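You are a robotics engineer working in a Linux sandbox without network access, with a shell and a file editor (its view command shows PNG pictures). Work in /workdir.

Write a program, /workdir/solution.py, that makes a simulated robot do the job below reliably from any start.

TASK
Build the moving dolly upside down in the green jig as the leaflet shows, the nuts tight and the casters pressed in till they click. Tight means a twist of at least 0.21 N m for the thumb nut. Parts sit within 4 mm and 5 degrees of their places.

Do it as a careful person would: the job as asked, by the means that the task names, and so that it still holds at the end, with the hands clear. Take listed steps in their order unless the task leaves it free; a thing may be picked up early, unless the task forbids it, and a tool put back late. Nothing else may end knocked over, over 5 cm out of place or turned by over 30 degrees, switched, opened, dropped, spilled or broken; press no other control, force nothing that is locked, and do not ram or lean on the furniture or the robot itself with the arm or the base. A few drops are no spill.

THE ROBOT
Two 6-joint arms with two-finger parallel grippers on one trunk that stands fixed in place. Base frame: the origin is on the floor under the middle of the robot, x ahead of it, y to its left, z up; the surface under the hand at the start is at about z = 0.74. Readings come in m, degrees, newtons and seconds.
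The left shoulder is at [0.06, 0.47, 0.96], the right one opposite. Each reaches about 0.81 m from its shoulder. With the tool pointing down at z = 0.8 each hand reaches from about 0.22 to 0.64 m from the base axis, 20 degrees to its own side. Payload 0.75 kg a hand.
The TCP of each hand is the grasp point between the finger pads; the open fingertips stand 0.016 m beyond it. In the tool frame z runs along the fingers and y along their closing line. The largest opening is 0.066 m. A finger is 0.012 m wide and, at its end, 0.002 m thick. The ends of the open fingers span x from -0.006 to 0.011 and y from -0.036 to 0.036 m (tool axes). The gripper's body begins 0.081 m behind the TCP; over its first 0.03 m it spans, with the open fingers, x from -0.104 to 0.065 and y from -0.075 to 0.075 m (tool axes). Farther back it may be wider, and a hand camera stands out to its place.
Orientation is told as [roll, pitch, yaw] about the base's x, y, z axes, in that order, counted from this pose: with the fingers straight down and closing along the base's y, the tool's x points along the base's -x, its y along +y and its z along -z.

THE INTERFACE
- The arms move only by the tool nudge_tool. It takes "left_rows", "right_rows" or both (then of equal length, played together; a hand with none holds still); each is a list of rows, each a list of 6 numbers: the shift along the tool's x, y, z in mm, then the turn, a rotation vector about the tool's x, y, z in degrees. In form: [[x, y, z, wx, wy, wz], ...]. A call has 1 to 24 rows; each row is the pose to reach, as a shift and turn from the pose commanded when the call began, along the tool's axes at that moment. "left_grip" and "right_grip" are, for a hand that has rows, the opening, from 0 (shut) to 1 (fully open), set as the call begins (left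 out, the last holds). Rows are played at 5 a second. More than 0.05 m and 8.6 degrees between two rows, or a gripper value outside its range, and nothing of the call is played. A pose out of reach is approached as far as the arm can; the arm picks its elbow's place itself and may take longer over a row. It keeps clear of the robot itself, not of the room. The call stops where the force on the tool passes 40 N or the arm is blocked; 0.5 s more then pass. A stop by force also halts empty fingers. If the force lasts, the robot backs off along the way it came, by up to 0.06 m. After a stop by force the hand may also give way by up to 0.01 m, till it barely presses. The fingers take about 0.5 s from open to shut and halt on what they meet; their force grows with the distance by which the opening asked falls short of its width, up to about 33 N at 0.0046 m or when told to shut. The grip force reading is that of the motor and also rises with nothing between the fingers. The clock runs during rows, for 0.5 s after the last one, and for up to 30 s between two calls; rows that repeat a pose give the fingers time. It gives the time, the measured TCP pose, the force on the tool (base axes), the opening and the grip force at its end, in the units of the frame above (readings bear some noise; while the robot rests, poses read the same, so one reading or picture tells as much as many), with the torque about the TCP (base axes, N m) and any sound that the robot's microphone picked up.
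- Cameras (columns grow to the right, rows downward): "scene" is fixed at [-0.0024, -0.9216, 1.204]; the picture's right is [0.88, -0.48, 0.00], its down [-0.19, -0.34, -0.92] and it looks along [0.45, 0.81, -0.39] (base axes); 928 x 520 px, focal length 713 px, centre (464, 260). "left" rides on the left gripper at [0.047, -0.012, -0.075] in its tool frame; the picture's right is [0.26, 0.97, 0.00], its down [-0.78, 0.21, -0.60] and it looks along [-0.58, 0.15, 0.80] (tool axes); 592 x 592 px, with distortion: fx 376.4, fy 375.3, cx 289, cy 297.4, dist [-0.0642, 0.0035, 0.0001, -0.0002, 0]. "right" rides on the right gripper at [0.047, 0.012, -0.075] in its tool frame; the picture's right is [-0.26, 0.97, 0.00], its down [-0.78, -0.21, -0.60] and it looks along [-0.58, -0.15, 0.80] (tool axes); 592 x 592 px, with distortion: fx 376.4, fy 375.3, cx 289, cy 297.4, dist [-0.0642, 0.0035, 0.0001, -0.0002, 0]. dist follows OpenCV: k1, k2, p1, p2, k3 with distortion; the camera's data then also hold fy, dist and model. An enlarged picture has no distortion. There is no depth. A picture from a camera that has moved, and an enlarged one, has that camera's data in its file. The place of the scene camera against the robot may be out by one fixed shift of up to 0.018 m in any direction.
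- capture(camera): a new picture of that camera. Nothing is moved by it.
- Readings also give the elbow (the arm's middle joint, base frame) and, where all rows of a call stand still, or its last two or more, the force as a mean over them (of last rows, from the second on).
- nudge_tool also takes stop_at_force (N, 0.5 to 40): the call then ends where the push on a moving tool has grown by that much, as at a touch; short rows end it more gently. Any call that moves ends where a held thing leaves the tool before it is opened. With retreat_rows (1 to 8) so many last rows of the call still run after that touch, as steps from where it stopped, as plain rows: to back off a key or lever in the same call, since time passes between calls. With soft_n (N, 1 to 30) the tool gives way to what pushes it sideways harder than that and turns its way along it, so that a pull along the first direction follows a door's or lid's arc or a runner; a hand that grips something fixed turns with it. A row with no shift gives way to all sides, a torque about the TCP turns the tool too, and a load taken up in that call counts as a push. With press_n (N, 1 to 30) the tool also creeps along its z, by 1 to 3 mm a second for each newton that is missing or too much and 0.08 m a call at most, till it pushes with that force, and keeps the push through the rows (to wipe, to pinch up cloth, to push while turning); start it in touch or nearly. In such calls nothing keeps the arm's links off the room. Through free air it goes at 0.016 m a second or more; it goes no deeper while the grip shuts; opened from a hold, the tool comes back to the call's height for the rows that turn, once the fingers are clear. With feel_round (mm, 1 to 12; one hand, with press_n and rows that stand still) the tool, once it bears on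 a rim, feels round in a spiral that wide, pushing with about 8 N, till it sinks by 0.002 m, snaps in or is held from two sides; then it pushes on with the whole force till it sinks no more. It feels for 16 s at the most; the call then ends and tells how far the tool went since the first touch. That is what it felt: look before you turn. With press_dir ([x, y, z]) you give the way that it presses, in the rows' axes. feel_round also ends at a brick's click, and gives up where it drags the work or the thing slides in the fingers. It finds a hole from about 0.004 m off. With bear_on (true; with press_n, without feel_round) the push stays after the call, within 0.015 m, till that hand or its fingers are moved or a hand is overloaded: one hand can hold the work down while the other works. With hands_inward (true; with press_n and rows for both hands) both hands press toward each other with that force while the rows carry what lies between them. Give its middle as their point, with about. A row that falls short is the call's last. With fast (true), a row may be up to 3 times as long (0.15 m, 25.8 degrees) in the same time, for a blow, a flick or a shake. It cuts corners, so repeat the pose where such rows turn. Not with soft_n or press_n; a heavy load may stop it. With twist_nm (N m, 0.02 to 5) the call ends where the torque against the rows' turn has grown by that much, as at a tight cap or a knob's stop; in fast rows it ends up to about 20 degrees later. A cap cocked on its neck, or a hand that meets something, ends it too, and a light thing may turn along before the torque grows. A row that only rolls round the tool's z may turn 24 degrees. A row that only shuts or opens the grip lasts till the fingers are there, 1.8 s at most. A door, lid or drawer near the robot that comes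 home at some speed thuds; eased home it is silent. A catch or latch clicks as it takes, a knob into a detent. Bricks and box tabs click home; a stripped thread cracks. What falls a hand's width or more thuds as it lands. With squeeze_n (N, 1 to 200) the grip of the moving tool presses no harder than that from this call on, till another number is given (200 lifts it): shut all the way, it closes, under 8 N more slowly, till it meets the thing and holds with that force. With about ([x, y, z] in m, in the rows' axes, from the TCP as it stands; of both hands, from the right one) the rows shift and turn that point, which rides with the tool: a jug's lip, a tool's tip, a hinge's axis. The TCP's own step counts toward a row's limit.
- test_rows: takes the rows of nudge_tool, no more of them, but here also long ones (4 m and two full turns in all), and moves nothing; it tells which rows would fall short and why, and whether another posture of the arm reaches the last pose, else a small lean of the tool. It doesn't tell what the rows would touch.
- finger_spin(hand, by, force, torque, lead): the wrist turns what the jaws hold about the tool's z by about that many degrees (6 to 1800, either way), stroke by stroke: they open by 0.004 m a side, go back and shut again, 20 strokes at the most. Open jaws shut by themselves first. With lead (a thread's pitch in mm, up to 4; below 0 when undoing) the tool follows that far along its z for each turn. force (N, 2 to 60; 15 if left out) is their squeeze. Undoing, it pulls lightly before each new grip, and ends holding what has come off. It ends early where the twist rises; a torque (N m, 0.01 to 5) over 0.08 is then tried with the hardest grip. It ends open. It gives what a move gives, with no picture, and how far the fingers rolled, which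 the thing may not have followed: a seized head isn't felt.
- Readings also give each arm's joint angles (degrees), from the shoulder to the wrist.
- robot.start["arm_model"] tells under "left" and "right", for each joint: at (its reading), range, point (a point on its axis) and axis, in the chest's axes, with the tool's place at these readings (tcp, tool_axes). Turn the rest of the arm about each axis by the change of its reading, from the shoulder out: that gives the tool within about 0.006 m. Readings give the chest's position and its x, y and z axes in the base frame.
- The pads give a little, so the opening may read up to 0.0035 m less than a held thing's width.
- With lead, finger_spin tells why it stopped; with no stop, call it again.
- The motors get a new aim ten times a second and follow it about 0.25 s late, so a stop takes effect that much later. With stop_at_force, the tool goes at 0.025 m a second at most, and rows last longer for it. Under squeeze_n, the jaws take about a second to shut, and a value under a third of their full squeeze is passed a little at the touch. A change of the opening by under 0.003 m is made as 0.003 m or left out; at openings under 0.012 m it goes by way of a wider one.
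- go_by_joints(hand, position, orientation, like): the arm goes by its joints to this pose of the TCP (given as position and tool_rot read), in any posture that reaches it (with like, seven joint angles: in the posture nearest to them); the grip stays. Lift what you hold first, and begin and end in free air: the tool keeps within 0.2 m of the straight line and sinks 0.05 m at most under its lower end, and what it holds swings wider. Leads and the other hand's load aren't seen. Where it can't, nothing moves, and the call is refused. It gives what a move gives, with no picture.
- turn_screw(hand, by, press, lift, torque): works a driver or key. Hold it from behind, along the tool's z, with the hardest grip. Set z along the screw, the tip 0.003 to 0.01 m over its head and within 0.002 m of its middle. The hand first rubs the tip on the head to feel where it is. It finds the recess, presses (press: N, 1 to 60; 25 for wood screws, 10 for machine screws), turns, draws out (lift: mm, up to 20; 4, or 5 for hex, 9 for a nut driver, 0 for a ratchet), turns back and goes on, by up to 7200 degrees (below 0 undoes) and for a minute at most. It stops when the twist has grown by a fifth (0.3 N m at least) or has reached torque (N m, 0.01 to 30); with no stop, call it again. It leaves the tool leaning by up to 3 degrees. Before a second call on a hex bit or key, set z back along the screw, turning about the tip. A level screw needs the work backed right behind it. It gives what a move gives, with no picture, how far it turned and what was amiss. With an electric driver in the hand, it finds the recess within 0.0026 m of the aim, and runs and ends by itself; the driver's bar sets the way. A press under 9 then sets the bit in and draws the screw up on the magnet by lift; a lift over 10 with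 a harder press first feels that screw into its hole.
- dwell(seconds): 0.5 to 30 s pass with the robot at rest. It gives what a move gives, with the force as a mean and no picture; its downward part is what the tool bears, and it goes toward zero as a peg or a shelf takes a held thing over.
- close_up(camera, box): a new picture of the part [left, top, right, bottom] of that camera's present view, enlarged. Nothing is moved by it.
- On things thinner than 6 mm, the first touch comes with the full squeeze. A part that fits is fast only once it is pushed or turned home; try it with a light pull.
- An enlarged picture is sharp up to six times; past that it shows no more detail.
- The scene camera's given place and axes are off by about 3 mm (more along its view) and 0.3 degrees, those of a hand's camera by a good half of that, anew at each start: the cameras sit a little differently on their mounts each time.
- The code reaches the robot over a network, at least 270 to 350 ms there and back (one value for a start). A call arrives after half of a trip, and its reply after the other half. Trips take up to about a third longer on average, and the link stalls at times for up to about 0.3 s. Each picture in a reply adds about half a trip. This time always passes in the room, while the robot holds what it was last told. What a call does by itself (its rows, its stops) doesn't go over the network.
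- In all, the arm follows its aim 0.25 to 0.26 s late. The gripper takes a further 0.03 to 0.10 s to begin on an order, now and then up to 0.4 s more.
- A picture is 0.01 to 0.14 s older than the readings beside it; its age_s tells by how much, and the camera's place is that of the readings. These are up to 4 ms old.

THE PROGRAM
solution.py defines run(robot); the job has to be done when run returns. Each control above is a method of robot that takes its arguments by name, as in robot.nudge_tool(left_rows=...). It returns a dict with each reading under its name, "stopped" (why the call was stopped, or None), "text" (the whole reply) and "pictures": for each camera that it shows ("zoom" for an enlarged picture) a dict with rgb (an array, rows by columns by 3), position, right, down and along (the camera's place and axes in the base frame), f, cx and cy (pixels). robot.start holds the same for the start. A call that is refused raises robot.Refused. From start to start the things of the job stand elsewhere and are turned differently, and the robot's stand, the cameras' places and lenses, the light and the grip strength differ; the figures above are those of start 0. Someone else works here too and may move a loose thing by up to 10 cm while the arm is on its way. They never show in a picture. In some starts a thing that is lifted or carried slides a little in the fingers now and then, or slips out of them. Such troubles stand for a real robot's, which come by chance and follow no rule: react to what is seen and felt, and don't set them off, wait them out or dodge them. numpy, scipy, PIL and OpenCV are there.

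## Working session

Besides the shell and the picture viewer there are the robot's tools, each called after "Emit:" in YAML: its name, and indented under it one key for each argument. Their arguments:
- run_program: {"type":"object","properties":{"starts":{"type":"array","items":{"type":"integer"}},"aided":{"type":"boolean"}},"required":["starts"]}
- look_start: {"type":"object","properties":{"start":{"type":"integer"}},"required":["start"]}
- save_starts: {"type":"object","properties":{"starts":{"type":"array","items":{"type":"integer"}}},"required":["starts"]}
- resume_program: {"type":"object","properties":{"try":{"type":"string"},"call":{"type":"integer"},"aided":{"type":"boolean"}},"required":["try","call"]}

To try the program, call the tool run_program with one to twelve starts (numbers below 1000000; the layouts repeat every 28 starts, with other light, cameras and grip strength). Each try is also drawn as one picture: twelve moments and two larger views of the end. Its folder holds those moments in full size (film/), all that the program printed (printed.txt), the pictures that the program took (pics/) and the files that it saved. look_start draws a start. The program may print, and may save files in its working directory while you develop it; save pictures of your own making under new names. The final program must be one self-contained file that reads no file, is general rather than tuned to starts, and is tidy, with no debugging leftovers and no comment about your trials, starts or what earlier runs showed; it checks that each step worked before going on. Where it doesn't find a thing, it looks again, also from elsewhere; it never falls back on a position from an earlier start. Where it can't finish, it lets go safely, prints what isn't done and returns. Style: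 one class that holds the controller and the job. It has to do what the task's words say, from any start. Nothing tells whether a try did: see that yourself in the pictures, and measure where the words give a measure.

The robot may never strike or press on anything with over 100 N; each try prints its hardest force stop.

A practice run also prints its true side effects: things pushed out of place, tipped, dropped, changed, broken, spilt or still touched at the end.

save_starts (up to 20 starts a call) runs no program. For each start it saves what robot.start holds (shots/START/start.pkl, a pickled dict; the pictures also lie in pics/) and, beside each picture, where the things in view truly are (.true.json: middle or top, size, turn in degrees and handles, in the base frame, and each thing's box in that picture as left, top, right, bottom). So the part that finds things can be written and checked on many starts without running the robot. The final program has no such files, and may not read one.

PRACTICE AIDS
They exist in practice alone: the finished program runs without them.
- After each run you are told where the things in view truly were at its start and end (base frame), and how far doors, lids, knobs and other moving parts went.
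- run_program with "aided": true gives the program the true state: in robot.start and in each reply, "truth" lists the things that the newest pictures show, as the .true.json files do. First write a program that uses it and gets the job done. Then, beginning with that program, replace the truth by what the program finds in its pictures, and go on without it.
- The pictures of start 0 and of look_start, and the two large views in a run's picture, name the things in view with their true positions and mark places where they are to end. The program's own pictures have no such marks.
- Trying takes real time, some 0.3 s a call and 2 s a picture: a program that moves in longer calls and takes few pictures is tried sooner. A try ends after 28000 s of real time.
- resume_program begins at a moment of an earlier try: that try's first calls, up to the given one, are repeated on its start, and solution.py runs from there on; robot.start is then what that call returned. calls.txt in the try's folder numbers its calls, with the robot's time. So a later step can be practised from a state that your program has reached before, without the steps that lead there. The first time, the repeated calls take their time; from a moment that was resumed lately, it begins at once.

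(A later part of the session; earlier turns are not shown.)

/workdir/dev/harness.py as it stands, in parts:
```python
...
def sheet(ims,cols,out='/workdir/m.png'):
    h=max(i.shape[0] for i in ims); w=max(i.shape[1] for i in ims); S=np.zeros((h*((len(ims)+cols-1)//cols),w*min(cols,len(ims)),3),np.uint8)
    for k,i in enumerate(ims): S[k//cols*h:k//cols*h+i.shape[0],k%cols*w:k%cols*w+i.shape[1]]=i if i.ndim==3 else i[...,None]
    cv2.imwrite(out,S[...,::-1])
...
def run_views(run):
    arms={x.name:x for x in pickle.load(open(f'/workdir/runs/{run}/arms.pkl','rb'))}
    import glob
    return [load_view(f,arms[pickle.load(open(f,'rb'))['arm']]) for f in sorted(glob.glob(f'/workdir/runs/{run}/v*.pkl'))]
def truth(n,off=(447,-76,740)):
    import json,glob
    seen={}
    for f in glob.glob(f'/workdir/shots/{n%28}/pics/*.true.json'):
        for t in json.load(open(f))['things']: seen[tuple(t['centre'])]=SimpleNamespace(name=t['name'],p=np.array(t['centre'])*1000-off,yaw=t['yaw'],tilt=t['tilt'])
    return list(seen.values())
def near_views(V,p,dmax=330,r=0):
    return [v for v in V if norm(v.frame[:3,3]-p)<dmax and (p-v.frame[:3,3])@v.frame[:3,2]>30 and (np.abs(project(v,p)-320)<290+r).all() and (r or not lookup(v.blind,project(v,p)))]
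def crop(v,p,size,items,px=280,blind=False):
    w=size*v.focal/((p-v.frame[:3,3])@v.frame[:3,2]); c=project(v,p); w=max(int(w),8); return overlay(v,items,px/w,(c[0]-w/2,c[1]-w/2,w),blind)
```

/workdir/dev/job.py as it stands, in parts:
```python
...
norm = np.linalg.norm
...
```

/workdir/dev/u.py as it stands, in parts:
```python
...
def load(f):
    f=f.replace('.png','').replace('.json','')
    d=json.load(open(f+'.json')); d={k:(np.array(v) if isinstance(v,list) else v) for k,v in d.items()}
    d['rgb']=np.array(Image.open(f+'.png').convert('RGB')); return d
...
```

```bash
cd /workdir; cat dev/src/d_arm.py dev/src/e_class.py
```

```text
# ---------------------------------------------------------------- arms

UPPER_ARM, FOREARM, HAND = np.hypot(60, 300), 300.0, 199.7
CRANK = np.arctan2(60, 300)
TOOL_AXES = np.array([[0.0, 0, 1], [0, 1, 0], [-1, 0, 0]])
LOWEST = rad([-120, -80, 14, -130, 14, -166])
HIGHEST = rad([120, 67, 160, 130, 119, 166])
FRICTION = rad([0.27, 0.75, 0.48, 0.12, 0.1, 0.33])


def forward(joints, longer=(0, 0)):
    """The tool's pose from the shoulder."""
    q = np.moveaxis(joints, -1, 0)
    out = (UPPER_ARM + longer[0]) * np.sin(q[1] + CRANK) + (FOREARM + longer[1]) * np.sin(q[1] + q[2])
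    up = (UPPER_ARM + longer[0]) * np.cos(q[1] + CRANK) + (FOREARM + longer[1]) * np.cos(q[1] + q[2])
    axes = about(Z, q[0]) @ about(Y, q[1] + q[2] - np.pi / 2) @ about(X, q[3]) @ about(Y, q[4])
    axes = axes @ about(X, q[5]) @ TOOL_AXES
    return pose(np.stack([out * np.cos(q[0]), out * np.sin(q[0]), up], -1) + HAND * axes[..., 2], axes)


def backward(frame, longer=(0, 0)):
    """The joints for a pose from the shoulder, with the elbow up and the wrist bent forward."""
    wrist = frame[..., :3, 3] - HAND * frame[..., :3, 2]
    upper, fore = UPPER_ARM + longer[0], FOREARM + longer[1]
    span = np.clip(norm(wrist, axis=-1), 20, upper + fore - 0.01)
    bearing = np.arctan2(wrist[..., 1], wrist[..., 0])
    slant = np.arctan2(norm(wrist[..., :2], axis=-1), wrist[..., 2])
    shoulder = slant - np.arccos((upper ** 2 + span ** 2 - fore ** 2) / (2 * upper * span)) - CRANK
    forearm = slant + np.arccos((fore ** 2 + span ** 2 - upper ** 2) / (2 * fore * span))
    rest = about(Y, np.pi / 2 - forearm) @ about(Z, -bearing) @ frame[..., :3, :3] @ TOOL_AXES.T
    return np.stack([bearing, shoulder, forearm - shoulder, np.arctan2(rest[..., 1, 0], -rest[..., 2, 0]),
                     np.arccos(np.clip(rest[..., 0, 0], -1, 1)),
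                     np.arctan2(rest[..., 0, 1], rest[..., 0, 2])], -1)


def levers(joints):
    """How strongly the arm's weight pulls on each joint, from -1 to 1."""
    q = np.moveaxis(joints, -1, 0)
    level, slope = np.sin(q[1] + q[2]), -np.cos(q[1] + q[2])
    roll = -level * np.sin(q[3]) * np.sin(q[4])
    pitch = level * np.cos(q[3]) * np.cos(q[4]) - slope * np.sin(q[4])
    return np.stack([0 * level, (np.sin(q[1] + CRANK) + level) / 2, level, roll, pitch, 0 * level], -1)


def sag(joints):
    return levers(joints) * rad([0, 1.3, 0.6, 0.55, 0.45, 0])


def strain(joints):
    """A cost for postures near the ends of the arm's reach; infinite beyond them."""
    margin = np.minimum(joints - LOWEST, HIGHEST - joints)
    cost = (np.maximum(0, 1 - margin / rad([10, 5, 42, 30, 12, 15])) ** 2 * [1, 1, 12, 2, 2, 1]).sum(-1)
    return np.where((margin > 0).all(-1), cost, np.inf)


# An arm's errors: place and turn of its shoulder, joint offsets, bending under its own weight,
# link lengths, and place and turn of its camera.
ERROR_SPREAD = np.r_[200, 200, 40, rad([0.4, 0.4, 20]), rad([0.01, 1, 1, 3, 3, 3]),
                     rad([0.01, 0.5, 0.5, 0.3, 0.3, 0.01]), 1, 1, 0.6, 0.6, 0.6, rad([0.2, 0.2, 0.2])]


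def shoulder_frame(arm, errors):
    return moved(pose(arm.shoulder), errors[:6])


def camera_frame(arm, joints, errors=None):
    errors = arm.errors if errors is None else errors
    true = joints + errors[6:12] + errors[12:18] * levers(joints)
    return shoulder_frame(arm, errors) @ forward(true, errors[18:20]) @ moved(inverse(arm.fingers), errors[20:])


def tool_frame(arm, joints):
    """Where the fingers truly are when the joints read so."""
    return camera_frame(arm, joints) @ arm.fingers


def joints_for(arm, frame):
    """What the joints read when the fingers truly are at this pose."""
    errors = arm.errors
    flange = inverse(shoulder_frame(arm, errors)) @ frame @ inverse(moved(inverse(arm.fingers), errors[20:]) @ arm.fingers)
    joints = backward(flange, errors[18:20]) - errors[6:12]
    return joints - errors[12:18] * levers(joints)


def adjust(arm):
    """Fits the arm's errors to all its sightings of things whose place is known."""
    joints = np.array([s.joints for s in arm.sightings])
    relative = np.array([s.relative for s in arm.sightings])
    wanted = np.array([s.frame for s in arm.sightings])
    scales = np.array([s.scale for s in arm.sightings])

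    def misses(errors):
        return (scales @ step_to(camera_frame(arm, joints, errors) @ relative, wanted)[..., None]).ravel()

    for _ in range(5):
        miss, rates = misses(arm.errors), slopes(misses, arm.errors, 1e-4 * ERROR_SPREAD)
        weight = np.repeat(1 / (1 + (miss.reshape(-1, 6) ** 2).sum(1) / 30), 6)
        weight = np.maximum(weight, 1.0 if _ < 2 else 0.0)
        matrix = rates.T @ (rates * weight[:, None]) + np.diag(ERROR_SPREAD ** -2)
        arm.errors = arm.errors - np.linalg.solve(matrix, rates.T @ (weight * miss) + arm.errors / ERROR_SPREAD ** 2)
    arm.doubt = inverse(matrix)
    return np.sqrt((misses(arm.errors).reshape(-1, 6) ** 2).mean(1))


# ---------------------------------------------------------------- room

GAPS = (0, 1, 2, 4, 6, 9, 14, 20)


def relief(things):
    """The height of the things over each square millimetre of the table, widened by each gap."""
    height = np.zeros(CELLS, np.float32)
    for thing in things:
        for body in thing.form.bodies:
            corners = carry(thing.frame, body.corners)[:, :2] - CORNER
            low = np.clip(np.floor(corners.min(0)), 0, CELLS).astype(int)
            high = np.clip(np.ceil(corners.max(0)) + 1, 0, CELLS).astype(int)
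            x, y = np.arange(low[0], high[0])[:, None] + CORNER[0], np.arange(low[1], high[1]) + CORNER[1]
            top = np.full((len(x), len(y)), np.inf, np.float32)
            bottom = -top
            for a, b, c, d in body.planes @ inverse(thing.frame):
                level = -(a * x + b * y + d - 0.2) / (c if abs(c) > 1e-4 else 1e-4)
                top, bottom = (np.minimum(top, level), bottom) if c > -1e-4 else (top, np.maximum(bottom, level))
            patch = height[low[0]:high[0], low[1]:high[1]]
            patch[:] = np.maximum(patch, np.where(top >= bottom, top, 0))
    layers = [height.astype(np.float16)]
    for widen in np.diff(GAPS):
        height = cv2.dilate(height, cv2.getStructuringElement(cv2.MORPH_ELLIPSE, (2 * widen + 1,) * 2))
        layers.append(height.astype(np.float16))
    return np.stack(layers, -1)


def clearance(room, points):
    """About how far each point is from the relief, up to the widest gap; below zero inside it."""
    cell = np.clip(np.rint(points[..., :2] - CORNER), 0, np.array(CELLS) - 1).astype(int)
    over = points[..., 2:].astype(np.float32) - room[cell[..., 0], cell[..., 1]]
    gaps = np.float32(np.r_[0, GAPS[:-1]])
    distance = np.minimum(np.hypot(gaps, np.maximum(over, 0)).min(-1), GAPS[-1])
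    return np.where(over[..., 0] < 0, over[..., 0], distance)


def hand_points(opening):
    """Points on the gripper, and how much more room each needs than a fingertip."""
    groups = []
    for side in (-1, 1):
        blade = wire(finger_blade(side, opening).edges, 3.5)
        groups += [(blade[blade[:, 2] > -12], 0), (wire(finger_blade(side, opening).edges, 9), 0),
                   (wire(finger_root(side, opening).edges, 16), 2)]
    groups = [(points, spare + np.clip(-points[:, 2] / 15, 0, 3)) for points, spare in groups]
    return np.vstack([p for p, _ in groups] + [PALM]), np.concatenate([s for _, s in groups] + [[7] * len(PALM)])


PALM = np.vstack([np.r_[wire(body.edges, 22), skin(body, 24)[0]] for body in (
    block(64, 152, -112, -81), block(26, 44, -96, -63, (58, 0)), block(84, 66, -165, -108, (-72, 0)),
    block(56, 56, -235, -112))])

class Trouble(Exception):
    """A step did not go as planned."""


class Builder:
    """Drives both arms and builds the dolly."""

    def __init__(self, robot):
        self.robot = robot
        self.reading = robot.start
        self.dice = np.random.default_rng(0)
        self.things = []
        self.arms = [self.new_arm("right", -1), self.new_arm("left", 1)]
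        self.right, self.left = self.arms

    def note(self, *words):
        pass

    # ------------------------------------------------------------ readings and motion

    def new_arm(self, name, side):
        start = self.robot.start
        base = 1000 * (np.array(start["arm_model"][name]["point"][1]) + start["chest position"])
        arm = SimpleNamespace(name=name, side=side, base=base, shoulder=base - [450, 0, 740],
                              errors=np.zeros(len(ERROR_SPREAD)), doubt=np.diag(ERROR_SPREAD ** 2),
                              sightings=[], sent=None, way=np.zeros(6), trim=np.zeros(6), held=None)
        arm.mount = inverse(pose(base) @ forward(self.joints(arm))) @ camera_reading(start["pictures"][name])
        arm.fingers = inverse(arm.mount)
        return arm

    def call(self, control, **arguments):
        reply = getattr(self.robot, control)(**arguments)
        if "left_position" in reply:
            self.reading = reply
        return reply

    def joints(self, arm):
        """The arm's joints, from their own readings and from the finer reading of the tool."""
        coarse = rad(self.reading[arm.name + "_joint angles"])[[0, 1, 3, 4, 5, 6]]
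        coarse[[0, 3, 5]] *= -arm.side
        axes = Rotation.from_euler("xyz", self.reading[arm.name + "_tool_rot"], degrees=True).as_matrix()
        tool = pose(1000 * np.array(self.reading[arm.name + "_position"]) - arm.base, axes * [-1, 1, -1])
        return self.refine(coarse, tool)

    @staticmethod
    def refine(joints, tool):
        weight = 1 / np.r_[[0.12] * 3, rad([0.04] * 3)]

        def miss(q):
            return weight * step_to(forward(q), tool)

        rates = slopes(miss, joints, [1e-5] * 6)
        return joints - np.linalg.solve(rates.T @ rates + np.eye(6) / rad(0.15) ** 2, rates.T @ miss(joints))

    def tool(self, arm):
        return tool_frame(arm, self.joints(arm))

    def opening(self, arm):
        return 1000 * self.reading[arm.name + "_width"]

    def anchor(self, arm):
        """Tells the arm outright to stay where it is, so that its command is known again."""
        joints = self.joints(arm)
        arm.sent = joints - sag(joints)
        frame, like = forward(arm.sent), np.degrees(arm.sent)
        like[[0, 3, 5]] *= -arm.side
        angles = Rotation.from_matrix(frame[:3, :3] * [-1, 1, -1]).as_euler("xyz", degrees=True)
        self.call("go_by_joints", hand=arm.name, position=((frame[:3, 3] + arm.base) / 1000).tolist(),
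                  orientation=angles.tolist(), like=np.insert(like, 2, 0).tolist())

    def send(self, arm, commands, grip=None, **options):
        """Plays joint commands as rows. Returns the last reply."""
        if grip is not None:
            options[arm.name + "_grip"] = float(np.clip(grip / 66, 0, 1))
        rows = []
        for command in commands:
            last = rows[-1] if rows else arm.sent
            step = step_to(forward(command), forward(last))
            parts = int(max(norm(step[:3]) / 46, norm(step[3:]) / rad(8))) + 1
            rows += list(np.linspace(last, command, parts + 1)[1:])
        for first in range(0, len(rows), 24):
            batch = np.array(rows[first:first + 24])
            relative = inverse(forward(arm.sent)) @ forward(batch)
            options[arm.name + "_rows"] = np.c_[relative[:, :3, 3], np.degrees(turn_vector(relative[:, :3, :3]))].tolist()
            reply = self.call("nudge_tool", **options)
            arm.sent = batch[-1]
            if reply["stopped"] or "out of reach" in reply["text"]:
                self.anchor(arm)
                raise Trouble(f"the {arm.name} arm was stopped: {reply['stopped'] or 'out of reach'}")
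        return reply

    def play(self, arm, path, grip=None, rest=1):
        """Moves through postures, leading each joint by its sag and friction."""
        commands, extreme = [], self.joints(arm)
        for joints in path:
            change = joints - extreme
            onward = (change * arm.way > 0) | (np.abs(change) > rad(0.08))
            arm.way, extreme = np.where(onward, np.sign(change), arm.way), np.where(onward, joints, extreme)
            commands.append(joints - sag(joints) + 0.85 * FRICTION * arm.way + arm.trim)
        commands = np.array(commands)
        commands[:, 2] = np.maximum(commands[:, 2], CRANK + rad(3))
        return self.send(arm, np.r_[commands, commands[[-1] * rest]], grip)

    def go(self, arm, goal, room=None, grip=None):
        """Moves to a posture by a way that clears the room."""
        start = self.joints(arm)
        count = int(np.abs(goal - start).max() / rad(3)) + 2
        line = tool_frame(arm, np.linspace(start, goal, count))
        points, spare = hand_points(66)
        best = None
        for floor, pull in ((0, 0), (90, 0), (130, 0), (130, 60), (180, 0), (180, 60), (230, 110)):
            inward = unit((arm.shoulder + arm.errors[:3] - line[:, :3, 3]) * [1, 1, 0])
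            bulge = pull * np.sin(np.linspace(0, np.pi, count))[:, None] ** 0.5
            high = shifted(line, np.maximum(floor - line[:, 2, 3], 0)[:, None] * Z + bulge * inward)
            way = np.r_[[start], np.clip(joints_for(arm, high), LOWEST, HIGHEST), [goal]]
            way = self.paced(arm, way)
            gap = 20.0 if room is None else (clearance(room, carry(tool_frame(arm, way), points)) - spare / 2).min()
            if best is None or gap > best[0] + 1:
                best = gap, way
            if gap > 12:
                break
        arm.trim = np.zeros(6)
        self.play(arm, best[1], grip)

    @staticmethod
    def paced(arm, way, stride=38.0):
        """Postures along a way, a row apart, starting and ending gently."""
        frames = tool_frame(arm, way)
        steps = step_to(frames[1:], frames[:-1])
        effort = np.maximum(norm(steps[:, :3], axis=1), 290 * norm(steps[:, 3:], axis=1))
        effort = np.maximum(effort, 200 * np.abs(np.diff(way, axis=0)).max(1)) + 1e-6
        done = np.r_[0, np.cumsum(effort)]
        speed = np.ones(int(done[-1] / stride) + 2)
        speed[[0, -1]] = 0.5
        marks = np.cumsum(speed) / speed.sum() * done[-1]
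        return np.stack([np.interp(marks, done, column) for column in way.T], 1)

    # ------------------------------------------------------------ looking

    def look(self, arm):
        picture = self.call("capture", camera=arm.name)["pictures"][arm.name]
        view = develop(picture)
        flange = pose(-arm.base) @ camera_reading(picture) @ inverse(arm.mount)
        view.joints, view.opening, view.arm = self.refine(self.joints(arm), flange), self.opening(arm), arm.name
        self.mount_view(arm, view)
        return view

    @staticmethod
    def mount_view(arm, view):
        """Gives a view its place and masks the fingers."""
        bodies = [part(side, view.opening) for part in (finger_blade, finger_root) for side in (-1, 1)]
        margin = 3 if arm.sightings else 14
        view.blind = view.outside | silhouette(seen_from(view, inverse(arm.fingers)), [b.corners for b in bodies], margin)
        view.frame = camera_frame(arm, view.joints)

    def vantage(self, arm, target, distance, along=-Z, room=None, roll=None):
        """A posture from which the camera shows the target clear of the fingers."""
        count = 1500
        sight = unit(unit(np.asarray(along, float)) + 0.35 * self.dice.standard_normal((count, 3)) * self.dice.random((count, 1)))
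        ray = unit(np.array([0, -0.3, 1]))
        axes = about(sight, self.dice.uniform(-np.pi, np.pi, count)) @ swing(ray, sight)
        frames = pose(target - distance * sight, axes) @ arm.fingers
        joints = joints_for(arm, frames)
        cost = strain(joints) + 12 * (1 - sight @ unit(np.asarray(along, float)))
        cost += 0.3 * np.abs(joints - self.joints(arm)).max(1)
        if roll is not None:
            cost += 2 * (joints[:, 5] - roll) ** 2
        best = np.argsort(cost)[:60]
        points, spare = hand_points(66)
        placed = carry(frames[best], points)
        if room is None:
            cost[best] += np.where((placed[..., 0].max(1) > 215) | (placed[..., 2].min(1) < 90), 1e3, 0)
        else:
            cost[best] += 2 * np.maximum(12 - (clearance(room, placed) - spare / 2).min(1), 0)
        return joints[best[np.argmin(cost[best])]]

    def park(self, arm):
        self.go(arm, rad([10 * arm.side, -35, 125, 0, 85, 0]))

    def sight_jig(self, arm, view):
        """Finds the jig in a view and corrects the arm's errors by it. Returns whether it did."""
        def apparent(errors):
            return step_to(view.frame @ inverse(camera_frame(arm, view.joints, errors)), np.eye(4))

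        rates = slopes(apparent, arm.errors, 1e-4 * ERROR_SPREAD)
        spread = rates @ arm.doubt @ rates.T + loose(1.5, 1.5, 0.2, 0.2)
        frame = np.eye(4)
        if np.trace(spread[:3, :3]) > 30:
            frame = search(JIG, frame, [view], spread, colour_maps(JIG, [view]), rounds=14, count=240)
        found = fit(JIG, frame, [view], spread, prior=np.eye(4), reaches=(14, 9, 5, 3), slack=0)
        self.note("jig", found.quality, found.count, step_to(frame, np.eye(4)), step_to(found.frame, np.eye(4)))
        if found.quality < 0.45 or found.count < 150:
            return False
        noise = inverse(found.information / 3 + 1e-3 * inverse(spread)) + loose(0.3, 0.3, 0.05, 0.05)
        arm.sightings.append(SimpleNamespace(joints=view.joints, relative=inverse(view.frame) @ found.frame,
                                             frame=np.eye(4), scale=np.linalg.cholesky(inverse(noise)).T))
        self.note("adjust", adjust(arm))
        return True

    def sight_fingers(self, arm, views):
        """Finds where the fingers are from the camera: they alone stay dark in all views."""
        blades = shape([finger_blade(side, views[0].opening) for side in (-1, 1)], 20)
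        blades.edges = blades.edges[blades.edges[:, [2, 5]].max(1) > 0]
        view = seen_from(views[0], arm.mount)
        view.tone, view.blind = np.minimum(np.max([v.tone for v in views], 0), 175), view.outside
        found = fit(blades, np.eye(4), [view], loose(2, 2, 0.1, 0.1), reaches=(28, 16, 8, 4), slack=0)
        self.note("fingers", found.quality, found.frame)
        arm.fingers = inverse(arm.mount) @ found.frame
        adjust(arm)

    def calibrate(self, arm):
        for x, y, distance, lean, roll in ((0, -40, 400, (0.3, 0), 0), (0, 0, 330, (0.1, 0.3), 50), (0, 40, 260, (0.5, 0.3), -60),
                                           (-30, 80, 230, (0.3, -0.3), -130), (0, 0, 300, (0, 0), 140), (40, 60, 200, (0.1, 0.5), 90),
                                           (-40, 60, 190, (0.7, 0.7), 0), (0, -60, 260, (-0.2, 0.6), -100)):
            target = [x, y * arm.side, 0] if arm.sightings else [0, 20 * arm.side, 0]
            along = [lean[0], -arm.side * lean[1], -1]
            self.go(arm, self.vantage(arm, np.array(target), distance, along, roll=rad(roll) * arm.side))
            self.sight_jig(arm, self.look(arm))
```

```bash
cd /workdir; cat dev/harness.py solution.py dev/mk.py
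```

```text
import os
os.environ.setdefault('OPENBLAS_NUM_THREADS','1')
import sys,pickle,time,traceback
import job
from job import *
np.set_printoptions(precision=2,suppress=True,linewidth=200)
def fmt(w):
    if isinstance(w,(float,np.floating)): return '%.2f'%w
    if isinstance(w,np.ndarray):
        if w.shape==(4,4): return '<%.1f %.1f %.1f | %.1f %.1f %.1f>'%(*w[:3,3],*Rotation.from_matrix(w[:3,:3]).as_euler('xyz',degrees=True))
        if w.shape==(6,): return '[%.1f %.1f %.1f | %.2f %.2f %.2f]'%(*w[:3],*np.degrees(w[3:]))
    return str(w)
class Dev(Builder):
    def __init__(s,robot):
        s.f=open('log.txt','w',buffering=1); s.n=0; s.t0=time.process_time(); s.calls=[]
        super().__init__(robot)
    def note(s,*w): print('%4d %6.1f c%.0f'%(s.n,s.reading['t'],time.process_time()-s.t0),*[fmt(x) for x in w],file=s.f)
    def call(s,control,**k):
        r=super().call(control,**k); s.n+=1
        s.calls.append((s.n,control,k,{a:b for a,b in r.items() if a!='pictures'}))
        return r
    def look(s,arm):
        v=super().look(arm); v.n=s.n
        pickle.dump(dict(jpg=cv2.imencode('.png',v.rgb)[1],joints=v.joints,opening=v.opening,arm=v.arm,frame=v.frame,focal=v.focal,fingers=arm.fingers,table=v.table),open('v%04d.pkl'%s.n,'wb'))
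        return v
    def dump(s):
        pickle.dump(s.calls,open('calls.pkl','wb')); pickle.dump(s.arms,open('arms.pkl','wb'))
def load_view(f,arm=None):
    d=pickle.load(open(f,'rb')); rgb=cv2.imdecode(d['jpg'],1)
    if not hasattr(load_view,'out'):
        load_view.out=develop(pickle.load(open('/workdir/shots/0/start.pkl','rb'))['pictures']['right']).outside
    v=SimpleNamespace(rgb=rgb,tone=cv2.GaussianBlur(16*np.sqrt(rgb.astype(np.float32)+8),(0,0),0.6),focal=d['focal'],lens=np.array([[d['focal'],0,320],[0,d['focal'],320],[0,0,1]]),outside=load_view.out,odds={},frame=d['frame'],joints=d['joints'],opening=d['opening'],arm=d['arm'],n=int(f[-8:-4]))
    a=arm or SimpleNamespace(fingers=d['fingers'])
    bodies=[part(side,v.opening) for part in (finger_blade,finger_root) for side in (-1,1)]
    v.blind=v.outside|silhouette(seen_from(v,inverse(a.fingers)),[b.corners for b in bodies],4)
    if arm: v.frame=camera_frame(arm,v.joints)
    v.table=d.get('table',table_colour(v))
    if v.table is None: v.table=np.log([135,115,100])
    return v
def overlay(v,items,scale=1,crop=None,blind=True):
    im=v.rgb.copy()
    if blind: im[v.blind]=im[v.blind]//2+np.uint8([0,0,60])
    x0=y0=0
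    if crop is not None:
        x0,y0,w=[int(c) for c in crop]; im=cv2.warpAffine(im,np.float32([[1,0,-x0],[0,1,-y0]]),(w,w))
    im=cv2.resize(im,None,fx=scale,fy=scale,interpolation=cv2.INTER_CUBIC if scale>=1 else cv2.INTER_AREA)
    for k,(form,frame) in enumerate(items):
        for p in outline(v,form,frame,step=max(1.5,4/scale)).pixels:
            cv2.circle(im,tuple(int(x) for x in((p-[x0,y0]+.5)*scale-.5)*16),10,(255,0,255) if k%2==0 else (0,255,255),-1,cv2.LINE_AA,4)
    if hasattr(v,'n'): cv2.putText(im,str(v.n),(3,14),0,.45,(255,255,0))
    return im
def sheet(ims,cols,out='/workdir/m.png'):
    h=max(i.shape[0] for i in ims); w=max(i.shape[1] for i in ims); S=np.zeros((h*((len(ims)+cols-1)//cols),w*min(cols,len(ims)),3),np.uint8)
    for k,i in enumerate(ims): S[k//cols*h:k//cols*h+i.shape[0],k%cols*w:k%cols*w+i.shape[1]]=i if i.ndim==3 else i[...,None]
    cv2.imwrite(out,S[...,::-1])
def sharp(form,frame,v,others=(),sig=1.0):
    o=outline(v,form,frame,others,2.5); off,w=nearby_edges(v,o,4)
    return np.array([(w*np.exp(-off**2/2/sig**2)).max(1,initial=0).sum(),len(off)])
def tune(make,par,views,frames,keys,spread,steps=(1,.5,.25),others=None,priors=None):
    par=dict(par); others=others or [()]*len(views); priors=priors or list(frames)
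    for st in steps:
        form=make(**par); frames=[fit(form,T,[v],spread,o,prior=P,reaches=(5,3),slack=0).frame for v,T,o,P in zip(views,frames,others,priors)]
        for k in keys:
            def sc(x):
                form=make(**{**par,k:x}); s=sum(sharp(form,T,v,o,max(1,st*1.5)) for v,T,o in zip(views,frames,others)); return s[0]/s[1]**.7
            xs=par[k]+st*np.array([0,-1,1,-2,2]); S=[sc(x) for x in xs]; par[k]=round(float(xs[np.argmax(S)]),2)
        print(par,round(max(S),3),flush=True)
    return par,frames
def tune2(make,par,groups,keys,spread,reaches=(8,6,4,3,3),slack=.5):
    """groups: list of [frame, prior, views, others]; make returns list of parts"""
    par=dict(par); P=len(keys)
    def pts(par): return np.vstack([p.corners if p.planes is not None else p.edges[:,:3] for p in make(**par)])
    for reach in reaches:
        form=shape(make(**par),10); C=pts(par); dC=np.stack([(pts({**par,k:par[k]+.01})-C)/.01 for k in keys],-1)
        E=form.edges; ia=norm(E[:,None,:3]-C,axis=2).argmin(1); ib=norm(E[:,None,3:6]-C,axis=2).argmin(1)
        H=np.eye(P)*1.0; g=np.zeros(P); Q=[]
        for G in groups:
            f=fit(form,G[0],G[2],spread,G[3],prior=G[1],reaches=(reach,),slack=slack); G[0]=T=f.frame; Q.append(f.quality)
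            n=P+6+2*len(G[2]); h=np.zeros((n,n)); b=np.zeros(n); h[P:P+6,P:P+6]=4*inverse(spread); b[P:P+6]=h[P:P+6,P:P+6]@step_to(G[1],T)
            for k,v in enumerate(G[2]):
                h[P+6+2*k:P+8+2*k,P+6+2*k:P+8+2*k]=np.eye(2)*4/(slack*v.focal/norm(v.frame[:3,3]-T[:3,3])+1e-3)**2
                o=outline(v,form,T,G[3],2.5)
                if len(o.points)<5: continue
                off,w=nearby_edges(v,o,reach+2); w=w*np.exp(-.5*(off/(reach/2.2))**2); W=w.sum(1); r=(w*off).sum(1)/(W+1e-9); W=W/(W+.15)
                run=E[:,3:6]-E[:,:3]; s=np.clip(((o.points[:,None]-E[:,:3])*run).sum(2)/(run*run).sum(1),0,1); e=norm(E[:,:3]+s[...,None]*run-o.points[:,None],axis=2).argmin(1); s=s[np.arange(len(e)),e][:,None,None]
                wd=carry(T,o.points); rate=((project(v,wd+.01*np.eye(3)[:,None])-o.pixels)*o.across).sum(2).T*100
                J=np.zeros((len(e),n)); J[:,:P]=np.einsum('ni,nip->np',rate@T[:3,:3],(1-s)*dC[ia[e]]+s*dC[ib[e]]); J[:,P:P+6]=np.c_[rate,np.cross(wd-T[:3,3],rate)]; J[:,P+6+2*k:P+8+2*k]=o.across
                h+=J.T@(J*W[:,None]); b+=J.T@(W*r)
            S=h[:P,P:]@inverse(h[P:,P:]); H+=h[:P,:P]-S@h[P:,:P]; g+=b[:P]-S@b[P:]
        d=np.linalg.solve(H,g)*1.3
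        for k,x in zip(keys,d): par[k]=round(float(par[k]+x),2)
    print({k:par[k] for k in keys},'q',np.round(Q,2),flush=True)
    return par
def run_views(run):
    arms={x.name:x for x in pickle.load(open(f'/workdir/runs/{run}/arms.pkl','rb'))}
    import glob
    return [load_view(f,arms[pickle.load(open(f,'rb'))['arm']]) for f in sorted(glob.glob(f'/workdir/runs/{run}/v*.pkl'))]
def truth(n,off=(447,-76,740)):
    import json,glob
    seen={}
    for f in glob.glob(f'/workdir/shots/{n%28}/pics/*.true.json'):
        for t in json.load(open(f))['things']: seen[tuple(t['centre'])]=SimpleNamespace(name=t['name'],p=np.array(t['centre'])*1000-off,yaw=t['yaw'],tilt=t['tilt'])
    return list(seen.values())
def near_views(V,p,dmax=330,r=0):
    return [v for v in V if norm(v.frame[:3,3]-p)<dmax and (p-v.frame[:3,3])@v.frame[:3,2]>30 and (np.abs(project(v,p)-320)<290+r).all() and (r or not lookup(v.blind,project(v,p)))]
def crop(v,p,size,items,px=280,blind=False):
    w=size*v.focal/((p-v.frame[:3,3])@v.frame[:3,2]); c=project(v,p); w=max(int(w),8); return overlay(v,items,px/w,(c[0]-w/2,c[1]-w/2,w),blind)
import sys; sys.path.insert(0,'/workdir/dev')
from harness import *
def run(robot):
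    b=Dev(robot)
    try:
        for a in b.arms: b.anchor(a)
        b.park(b.left)
        b.calibrate(b.right)
        room=relief([SimpleNamespace(form=shape([block(200,430,0,270,(322,38)),block(700,1100,0,60)],100),frame=np.eye(4))])
        for x,y in [(150,0),(-100,-150),(-110,-340),(50,-380),(220,-380),(220,-230),(60,-230)]:
            b.go(b.right,b.vantage(b.right,np.array([x,y,0.]),320,room=room),room); b.look(b.right)
        for x,y,al in [(-120,-330,(0,0.3,-1)),(-60,-410,(.4,0.3,-1)),(60,-410,(-.3,-.4,-1)),(160,-350,(.5,0,-1)),(-40,-230,(.6,-.3,-1)),(170,0,(.6,.3,-1))]:
            b.go(b.right,b.vantage(b.right,np.array([x,y,10.]),190,al,room=room),room); b.look(b.right)
        b.park(b.right)
        L=b.left
        L.errors[:6]=step_to(shoulder_frame(b.right,b.right.errors)@pose(L.base-b.right.base),pose(L.shoulder))
        L.doubt[:6,:6]=loose(20,15,.5,2)
        b.calibrate(L)
        for x,y in [(-90,250),(110,250),(110,430),(-90,430)]:
            b.go(L,b.vantage(L,np.array([x,y,0.]),340,room=room),room); b.look(L)
        for x,y,al in [(-80,250,(.5,-.3,-1)),(120,250,(.5,-.5,-1)),(30,420,(.6,.2,-1))]:
            b.go(L,b.vantage(L,np.array([x,y,10.]),200,al,room=room),room); b.look(L)
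        b.park(L)
    finally: b.dump()
import glob
open('/workdir/dev/job.py','w').write(''.join(open(f).read() for f in sorted(glob.glob('/workdir/dev/src/[a-z]_*.py'))))
```

View /workdir/start0/pics/000_scene.png

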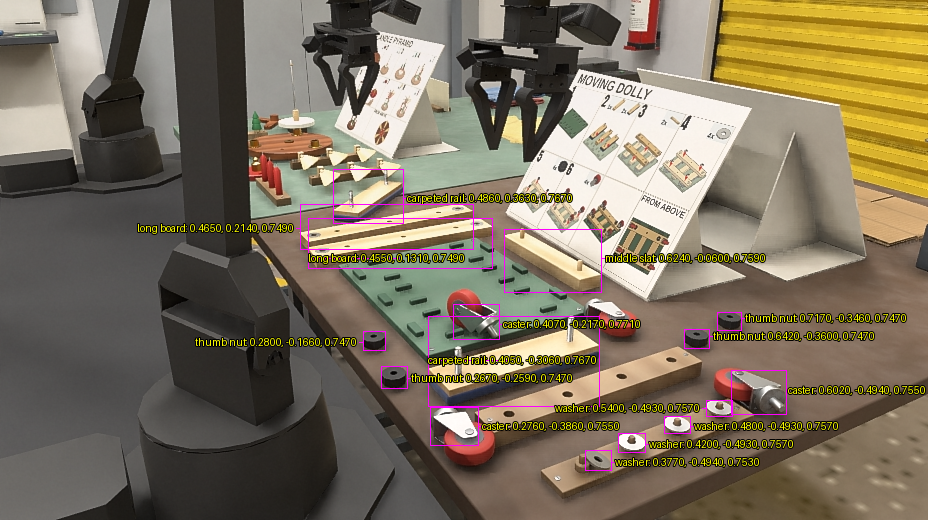

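```bash
cd /workdir; cat dev/dims1.py dev/dims2.py dev/det1.py; python3 - <<'E'
import json,glob
for n in (0,):
    for f in glob.glob(f'shots/{n}/pics/*.true.json'):
        d=json.load(open(f)); print(f)
        for t in d['things']: print(t)
E
```

```text
import sys; sys.path.insert(0,'/workdir/dev')
from harness import *
def board(L=320,W=50,H=18,rh=4.7,rm=4.7,xh=100,xs=142,rs=5,rr=12):
    return [block(L,W,0,H),rim(rm,H)]+[rim(r,H,(s*x,0)) for s in(-1,1) for r,x in((rh,xh),(rs,xs),(rr,xs))]
def rail(L=210,W=56,H=22,hc=9,Lc=210,Wc=56,rs=4,xs=75,top=55,rt=3):
    return [block(L,W,hc,H),block(Lc,Wc,0,hc)]+[lathe([(rs,H),(rs,top-2),(rt,top)],(s*xs,0)) for s in(-1,1)]
def slat(L=210,W=40,H=22,rs=4,xs=75,top=38,rt=3):
    return [block(L,W,0,H)]+[lathe([(rs,H),(rs,top-3),(rt,top)],(s*xs,0)) for s in(-1,1)]
def rack(L=285,W=40,H=20,rh=5,dx=75,xs=133,rs=2.5):
    return [block(L,W,0,H)]+[rim(rh,H,(s*dx,0)) for s in(-1.5,-.5,.5,1.5)]+[rim(rs,H,(s*xs,0)) for s in(-1,1)]
def holder(L=240,W=32,H=6,r1=7,h1=16,r2=3.7,h2=24,dx=60):
    return [block(L,W,0,H)]+[lathe([(r,a),(r,b)],(s*dx,0)) for s in(-1.5,-.5,.5,1.5) for r,a,b in((r1,H,h1),(r2,h1,h2))]
def washer(R=13,r=4.6): return [lathe([(R,-1),(R,1)],sides=24),rim(r,1)]
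def nut(R=14.5,r=4,H=15,R2=14.5): return [lathe([(R,0),(R,H-1),(R2,H)],sides=10),rim(r,H)]
import inspect
dflt=lambda f:{k:p.default for k,p in inspect.signature(f).parameters.items()}
if __name__=='__main__':
  D={n:run_views(f'010_start{n}') for n in(0,7)}; ims=[]
  for name,make,dy in(('long board',board,0),('carpeted rail',rail,90),('middle slat',slat,90),('rack',rack,0),('holder',holder,0),('thumb nut',nut,0),('washer',washer,0)):
    G=[]
    for n,V in D.items():
        TT=[t for t in truth(n) if t.name==name and t.tilt<5]
        if name=='rack': TT=[SimpleNamespace(p=np.array([3,-324.,0]),yaw=0)]
        if name=='holder': TT=[SimpleNamespace(p=np.array([3,-417.,0]),yaw=0)]
        for t in TT:
            T=pose(t.p*[1,1,name=='washer'],about(Z,rad(t.yaw+dy))); form=shape(make(),10); vs=near_views(V,t.p,380 if form.size>50 else 260,100*(form.size>50))
            if not vs: continue
            f=fit(form,T,vs,loose(4,.5,.3,1.5 if form.size>50 else 20),reaches=(16,9,5,3)); print(name,n,fmt(f.frame),fmt(step_to(f.frame,T)),round(f.quality,2),len(vs))
            G.append([f.frame,T,vs,[]])
    par=dflt(make)
    for i in range(2): par=tune2(make,par,G,list(par),loose(4,.3 if name!='washer' else 1,.3,2 if form.size>50 else 20))
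    T=G[0][0]; v=min(G[0][2],key=lambda v:norm(v.frame[:3,3]-T[:3,3])); form=shape(make(**par),10)
    ims.append(overlay(v,[(form,T)],.7) if form.size>50 else crop(v,T[:3,3],60,[(form,T)],448))
  sheet(ims,4)
import sys; sys.path.insert(0,'/workdir/dev')
from harness import *
from dims1 import board,slat,rack,nut,dflt
def jig(px=248.2,py=318.1,sx=23.3,sy=7,ex=11,ey=29,h=7.3,xs=72.3,xe=111.7,ya=33,yb=25,y0=100,sr=3.5,scx=112.7,scy=149.2,t=12):
    return [block(px,py,12-t,12)]+[block(sx,sy,12,12+h,(a*xs,y)) for a in(-1,1) for y in(-y0-ya,-y0+ya,-yb,yb,y0-ya,y0+ya)]+[block(ex,ey,12,12+h,(a*xe,y)) for a in(-1,1) for y in(-y0,0,y0)]+[rim(sr,12.5,(a*scx,b*scy)) for a in(-1,1) for b in(-1,1)]
def rail(L=206,W=52,H=20,hc=8.5,Lc=210,Wc=56,rs=4,xs=78,top=55,rt=3,zc=6):
    return [block(L,W,hc,H),solid(np.r_[rectangle(Lc-4,Wc-4,0),rectangle(Lc,Wc,2),rectangle(Lc,Wc,zc),rectangle(Lc-3,Wc-3,hc)])]+[lathe([(rs,H),(rs,top-1.5),(rt,top)],(s*xs,0)) for s in(-1,1)]
def holder(L=250,W=36,H=6,dx=60,xs=117):
    return [block(L,W,0,H)]+[rim(3,H,(s*xs,0)) for s in(-1,1)]
D={n:run_views(f'010_start{n}') for n in(0,7)}; ims=[]
par=dflt(jig); G=[[np.eye(4),np.eye(4),[v],[]] for V in D.values() for v in V[:8]]
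tune2(jig,par,G,[k for k in par if k!='py'],loose(1,1,.2,.2),reaches=(4,3,3,3),slack=0)
for name,make,dy in(('long board',board,0),('carpeted rail',rail,90),('middle slat',slat,90),('rack',rack,0),('holder',holder,0)):
    G=[]
    for n,V in D.items():
        TT=[t for t in truth(n,(445,-77,740)) if t.name==name and t.tilt<5]
        if name=='rack': TT=[SimpleNamespace(p=np.array([5,-321.,0]),yaw=0)]
        if name=='holder': TT=[SimpleNamespace(p=np.array([5,-416.,0]),yaw=0)]
        for t in TT:
            T=pose(t.p*[1,1,0],about(Z,rad(t.yaw+dy))); form=shape(make(),10); vs=near_views(V,t.p,380,100)
            f=fit(form,T,vs,loose(4,1,.3,1.5),reaches=(9,5,3)); print(name,n,fmt(f.frame),fmt(step_to(f.frame,T)),round(f.quality,2),len(vs))
            G.append([f.frame,T,vs,[]])
    par=dflt(make)
    par=tune2(make,par,G,list(par),loose(4,1,.3,2),reaches=(4,4,3,3,3)); print([round(g[0][2,3],1) for g in G])
    if make==rail:
        for g in G[:2]:
            for s in(-1,1):
                p=spot(g[0],[s*85,0,25]); vs=sorted(near_views(g[2],p),key=lambda v:norm(v.frame[:3,3]-p))
                ims+=[crop(v,p,90,[(shape(make(**par),10),g[0])],330) for v in vs[:1]]
sheet(ims,4)
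import sys; sys.path.insert(0,'/workdir/dev')
from harness import *
ims=[]
for n in (0,7):
    V=run_views(f'010_start{n}'); V=V[:15]+V[21:33]
    for c,h in(('wood',19),('red',18),('dark',13),('grey',17),('table',0)):
        t=time.time(); P=plan(V,[odds(v,c) for v in V],h); ims.append(np.uint8(127+127*P).T[::-1,::-1].T[::-1,:][::-1].copy())
    print(time.time()-t)
sheet(ims,5)
shots/0/pics/000_scene.true.json
{'name': 'middle slat', 'centre': [0.624, -0.06, 0.759], 'size': [0.04, 0.21, 0.038], 'yaw': 1.0, 'tilt': 0, 'foot_top_z': [0.74, 0.778], 'box': [504, 229, 601, 292]}
{'name': 'carpeted rail', 'centre': [0.405, -0.306, 0.767], 'size': [0.056, 0.21, 0.055], 'yaw': -90.0, 'tilt': 0, 'foot_top_z': [0.74, 0.795], 'box': [428, 316, 599, 406]}
{'name': 'long board', 'centre': [0.455, 0.131, 0.749], 'size': [0.32, 0.05, 0.018], 'yaw': -2.0, 'tilt': 0, 'foot_top_z': [0.74, 0.758], 'box': [308, 218, 492, 268]}
{'name': 'carpeted rail', 'centre': [0.486, 0.363, 0.767], 'size': [0.056, 0.21, 0.055], 'yaw': 132.0, 'tilt': 0, 'foot_top_z': [0.74, 0.795], 'box': [333, 169, 403, 223]}
{'name': 'long board', 'centre': [0.465, 0.214, 0.749], 'size': [0.32, 0.05, 0.018], 'yaw': 1.0, 'tilt': 0, 'foot_top_z': [0.74, 0.758], 'box': [300, 204, 473, 249]}
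{'name': 'washer', 'centre': [0.377, -0.494, 0.753], 'size': [0.026, 0.026, 0.002], 'yaw': -87.0, 'tilt': 20, 'foot_top_z': [0.746, 0.76], 'box': [585, 450, 611, 470]}
{'name': 'washer', 'centre': [0.42, -0.493, 0.757], 'size': [0.026, 0.026, 0.002], 'yaw': -90.0, 'tilt': 0, 'foot_top_z': [0.756, 0.758], 'box': [618, 433, 645, 452]}
{'name': 'washer', 'centre': [0.48, -0.493, 0.757], 'size': [0.026, 0.026, 0.002], 'yaw': -90.0, 'tilt': 0, 'foot_top_z': [0.756, 0.758], 'box': [664, 416, 690, 433]}
{'name': 'washer', 'centre': [0.54, -0.493, 0.757], 'size': [0.026, 0.026, 0.002], 'yaw': -90.0, 'tilt': 0, 'foot_top_z': [0.756, 0.758], 'box': [706, 400, 732, 416]}
{'name': 'thumb nut', 'centre': [0.28, -0.166, 0.747], 'size': [0.029, 0.029, 0.015], 'yaw': -126.0, 'tilt': 0, 'foot_top_z': [0.74, 0.755], 'box': [363, 331, 385, 350]}
{'name': 'caster', 'centre': [0.276, -0.386, 0.755], 'size': [0.039, 0.032, 0.064], 'yaw': -15.0, 'tilt': 93, 'foot_top_z': [0.737, 0.773], 'box': [430, 407, 478, 445]}
{'name': 'thumb nut', 'centre': [0.717, -0.346, 0.747], 'size': [0.029, 0.029, 0.015], 'yaw': -111.0, 'tilt': 0, 'foot_top_z': [0.74, 0.755], 'box': [717, 312, 741, 330]}
{'name': 'caster', 'centre': [0.407, -0.217, 0.771], 'size': [0.039, 0.032, 0.064], 'yaw': 116.0, 'tilt': 52, 'foot_top_z': [0.735, 0.807], 'box': [453, 304, 499, 339]}
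{'name': 'thumb nut', 'centre': [0.267, -0.259, 0.747], 'size': [0.029, 0.029, 0.015], 'yaw': 3.0, 'tilt': 0, 'foot_top_z': [0.74, 0.755], 'box': [381, 366, 407, 388]}
{'name': 'caster', 'centre': [0.602, -0.494, 0.755], 'size': [0.039, 0.032, 0.064], 'yaw': 164.0, 'tilt': 93, 'foot_top_z': [0.737, 0.774], 'box': [731, 370, 786, 414]}
{'name': 'thumb nut', 'centre': [0.642, -0.36, 0.747], 'size': [0.029, 0.029, 0.015], 'yaw': 75.0, 'tilt': 0, 'foot_top_z': [0.74, 0.755], 'box': [684, 329, 709, 348]}
shots/0/pics/000_right.true.json
{'name': 'middle slat', 'centre': [0.624, -0.06, 0.759], 'size': [0.04, 0.21, 0.038], 'yaw': 1.0, 'tilt': 0, 'foot_top_z': [0.74, 0.778]}
{'name': 'carpeted rail', 'centre': [0.405, -0.306, 0.767], 'size': [0.056, 0.21, 0.055], 'yaw': -90.0, 'tilt': 0, 'foot_top_z': [0.74, 0.795], 'box': [234, -22, 355, 241]}
{'name': 'long board', 'centre': [0.455, 0.131, 0.749], 'size': [0.32, 0.05, 0.018], 'yaw': -2.0, 'tilt': 0, 'foot_top_z': [0.74, 0.758]}
{'name': 'carpeted rail', 'centre': [0.486, 0.363, 0.767], 'size': [0.056, 0.21, 0.055], 'yaw': 132.0, 'tilt': 0, 'foot_top_z': [0.74, 0.795]}
{'name': 'long board', 'centre': [0.465, 0.214, 0.749], 'size': [0.32, 0.05, 0.018], 'yaw': 1.0, 'tilt': 0, 'foot_top_z': [0.74, 0.758]}
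{'name': 'washer', 'centre': [0.377, -0.494, 0.753], 'size': [0.026, 0.026, 0.002], 'yaw': -87.0, 'tilt': 20, 'foot_top_z': [0.746, 0.76], 'box': [84, 136, 114, 163]}
{'name': 'washer', 'centre': [0.42, -0.493, 0.757], 'size': [0.026, 0.026, 0.002], 'yaw': -90.0, 'tilt': 0, 'foot_top_z': [0.756, 0.758], 'box': [106, 181, 134, 208]}
{'name': 'washer', 'centre': [0.48, -0.493, 0.757], 'size': [0.026, 0.026, 0.002], 'yaw': -90.0, 'tilt': 0, 'foot_top_z': [0.756, 0.758], 'box': [134, 236, 158, 255]}
{'name': 'washer', 'centre': [0.54, -0.493, 0.757], 'size': [0.026, 0.026, 0.002], 'yaw': -90.0, 'tilt': 0, 'foot_top_z': [0.756, 0.758], 'box': [176, 288, 182, 304]}
{'name': 'thumb nut', 'centre': [0.28, -0.166, 0.747], 'size': [0.029, 0.029, 0.015], 'yaw': -126.0, 'tilt': 0, 'foot_top_z': [0.74, 0.755]}
{'name': 'caster', 'centre': [0.276, -0.386, 0.755], 'size': [0.039, 0.032, 0.064], 'yaw': -15.0, 'tilt': 93, 'foot_top_z': [0.737, 0.773], 'box': [110, -21, 200, 12]}
{'name': 'thumb nut', 'centre': [0.717, -0.346, 0.747], 'size': [0.029, 0.029, 0.015], 'yaw': -111.0, 'tilt': 0, 'foot_top_z': [0.74, 0.755], 'box': [318, 368, 340, 389]}
{'name': 'caster', 'centre': [0.407, -0.217, 0.771], 'size': [0.039, 0.032, 0.064], 'yaw': 116.0, 'tilt': 52, 'foot_top_z': [0.735, 0.807], 'box': [374, 58, 462, 135]}
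{'name': 'thumb nut', 'centre': [0.267, -0.259, 0.747], 'size': [0.029, 0.029, 0.015], 'yaw': 3.0, 'tilt': 0, 'foot_top_z': [0.74, 0.755]}
{'name': 'caster', 'centre': [0.602, -0.494, 0.755], 'size': [0.039, 0.032, 0.064], 'yaw': 164.0, 'tilt': 93, 'foot_top_z': [0.737, 0.774], 'box': [169, 317, 216, 353]}
{'name': 'thumb nut', 'centre': [0.642, -0.36, 0.747], 'size': [0.029, 0.029, 0.015], 'yaw': 75.0, 'tilt': 0, 'foot_top_z': [0.74, 0.755], 'box': [294, 327, 317, 350]}
shots/0/pics/000_left.true.json
{'name': 'middle slat', 'centre': [0.624, -0.06, 0.759], 'size': [0.04, 0.21, 0.038], 'yaw': 1.0, 'tilt': 0, 'foot_top_z': [0.74, 0.778], 'box': [20, 290, 210, 340]}
{'name': 'carpeted rail', 'centre': [0.405, -0.306, 0.767], 'size': [0.056, 0.21, 0.055], 'yaw': -90.0, 'tilt': 0, 'foot_top_z': [0.74, 0.795]}
{'name': 'long board', 'centre': [0.455, 0.131, 0.749], 'size': [0.32, 0.05, 0.018], 'yaw': -2.0, 'tilt': 0, 'foot_top_z': [0.74, 0.758], 'box': [252, 27, 430, 339]}
{'name': 'carpeted rail', 'centre': [0.486, 0.363, 0.767], 'size': [0.056, 0.21, 0.055], 'yaw': 132.0, 'tilt': 0, 'foot_top_z': [0.74, 0.795], 'box': [455, 206, 523, 358]}
{'name': 'long board', 'centre': [0.465, 0.214, 0.749], 'size': [0.32, 0.05, 0.018], 'yaw': 1.0, 'tilt': 0, 'foot_top_z': [0.74, 0.758], 'box': [319, 72, 505, 357]}
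{'name': 'washer', 'centre': [0.377, -0.494, 0.753], 'size': [0.026, 0.026, 0.002], 'yaw': -87.0, 'tilt': 20, 'foot_top_z': [0.746, 0.76]}
{'name': 'washer', 'centre': [0.42, -0.493, 0.757], 'size': [0.026, 0.026, 0.002], 'yaw': -90.0, 'tilt': 0, 'foot_top_z': [0.756, 0.758]}
{'name': 'washer', 'centre': [0.48, -0.493, 0.757], 'size': [0.026, 0.026, 0.002], 'yaw': -90.0, 'tilt': 0, 'foot_top_z': [0.756, 0.758]}
{'name': 'washer', 'centre': [0.54, -0.493, 0.757], 'size': [0.026, 0.026, 0.002], 'yaw': -90.0, 'tilt': 0, 'foot_top_z': [0.756, 0.758]}
{'name': 'thumb nut', 'centre': [0.28, -0.166, 0.747], 'size': [0.029, 0.029, 0.015], 'yaw': -126.0, 'tilt': 0, 'foot_top_z': [0.74, 0.755]}
{'name': 'caster', 'centre': [0.276, -0.386, 0.755], 'size': [0.039, 0.032, 0.064], 'yaw': -15.0, 'tilt': 93, 'foot_top_z': [0.737, 0.773]}
{'name': 'thumb nut', 'centre': [0.717, -0.346, 0.747], 'size': [0.029, 0.029, 0.015], 'yaw': -111.0, 'tilt': 0, 'foot_top_z': [0.74, 0.755]}
{'name': 'caster', 'centre': [0.407, -0.217, 0.771], 'size': [0.039, 0.032, 0.064], 'yaw': 116.0, 'tilt': 52, 'foot_top_z': [0.735, 0.807]}
{'name': 'thumb nut', 'centre': [0.267, -0.259, 0.747], 'size': [0.029, 0.029, 0.015], 'yaw': 3.0, 'tilt': 0, 'foot_top_z': [0.74, 0.755]}
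{'name': 'caster', 'centre': [0.602, -0.494, 0.755], 'size': [0.039, 0.032, 0.064], 'yaw': 164.0, 'tilt': 93, 'foot_top_z': [0.737, 0.774]}
{'name': 'thumb nut', 'centre': [0.642, -0.36, 0.747], 'size': [0.029, 0.029, 0.015], 'yaw': 75.0, 'tilt': 0, 'foot_top_z': [0.74, 0.755]}
```

```bash
cd /workdir; cat > dev/cast0.py <<'E'
import sys; sys.path.insert(0,'/workdir/dev')
from harness import *
ims=[]
for n in (0,7):
    V=run_views(f'010_start{n}')
    for t in truth(n,(445,-77,740)):
        if t.name=='caster':
            vs=sorted(near_views(V,t.p,260),key=lambda v:norm(v.frame[:3,3]-t.p))
            print(n,t.p,t.yaw,t.tilt,[(v.n,int(norm(v.frame[:3,3]-t.p))) for v in vs])
            ims+=[crop(v,t.p,120,[],320) for v in vs[:2]]
sheet(ims,4)
E
python3 dev/cast0.py
```

```text
0 [-169. -309.   15.] -15.0 93 [(37, 200)]
0 [ -38. -140.   31.] 116.0 52 [(18, 150), (16, 156), (21, 213), (11, 222)]
0 [ 157. -417.   15.] 164.0 93 [(41, 190)]
7 [-139. -430.   16.] 158.0 89 [(39, 178)]
7 [ 109. -185.   15.] 69.0 93 []
7 [ -94. -373.   20.] -141.0 62 [(37, 171), (39, 188)]
```

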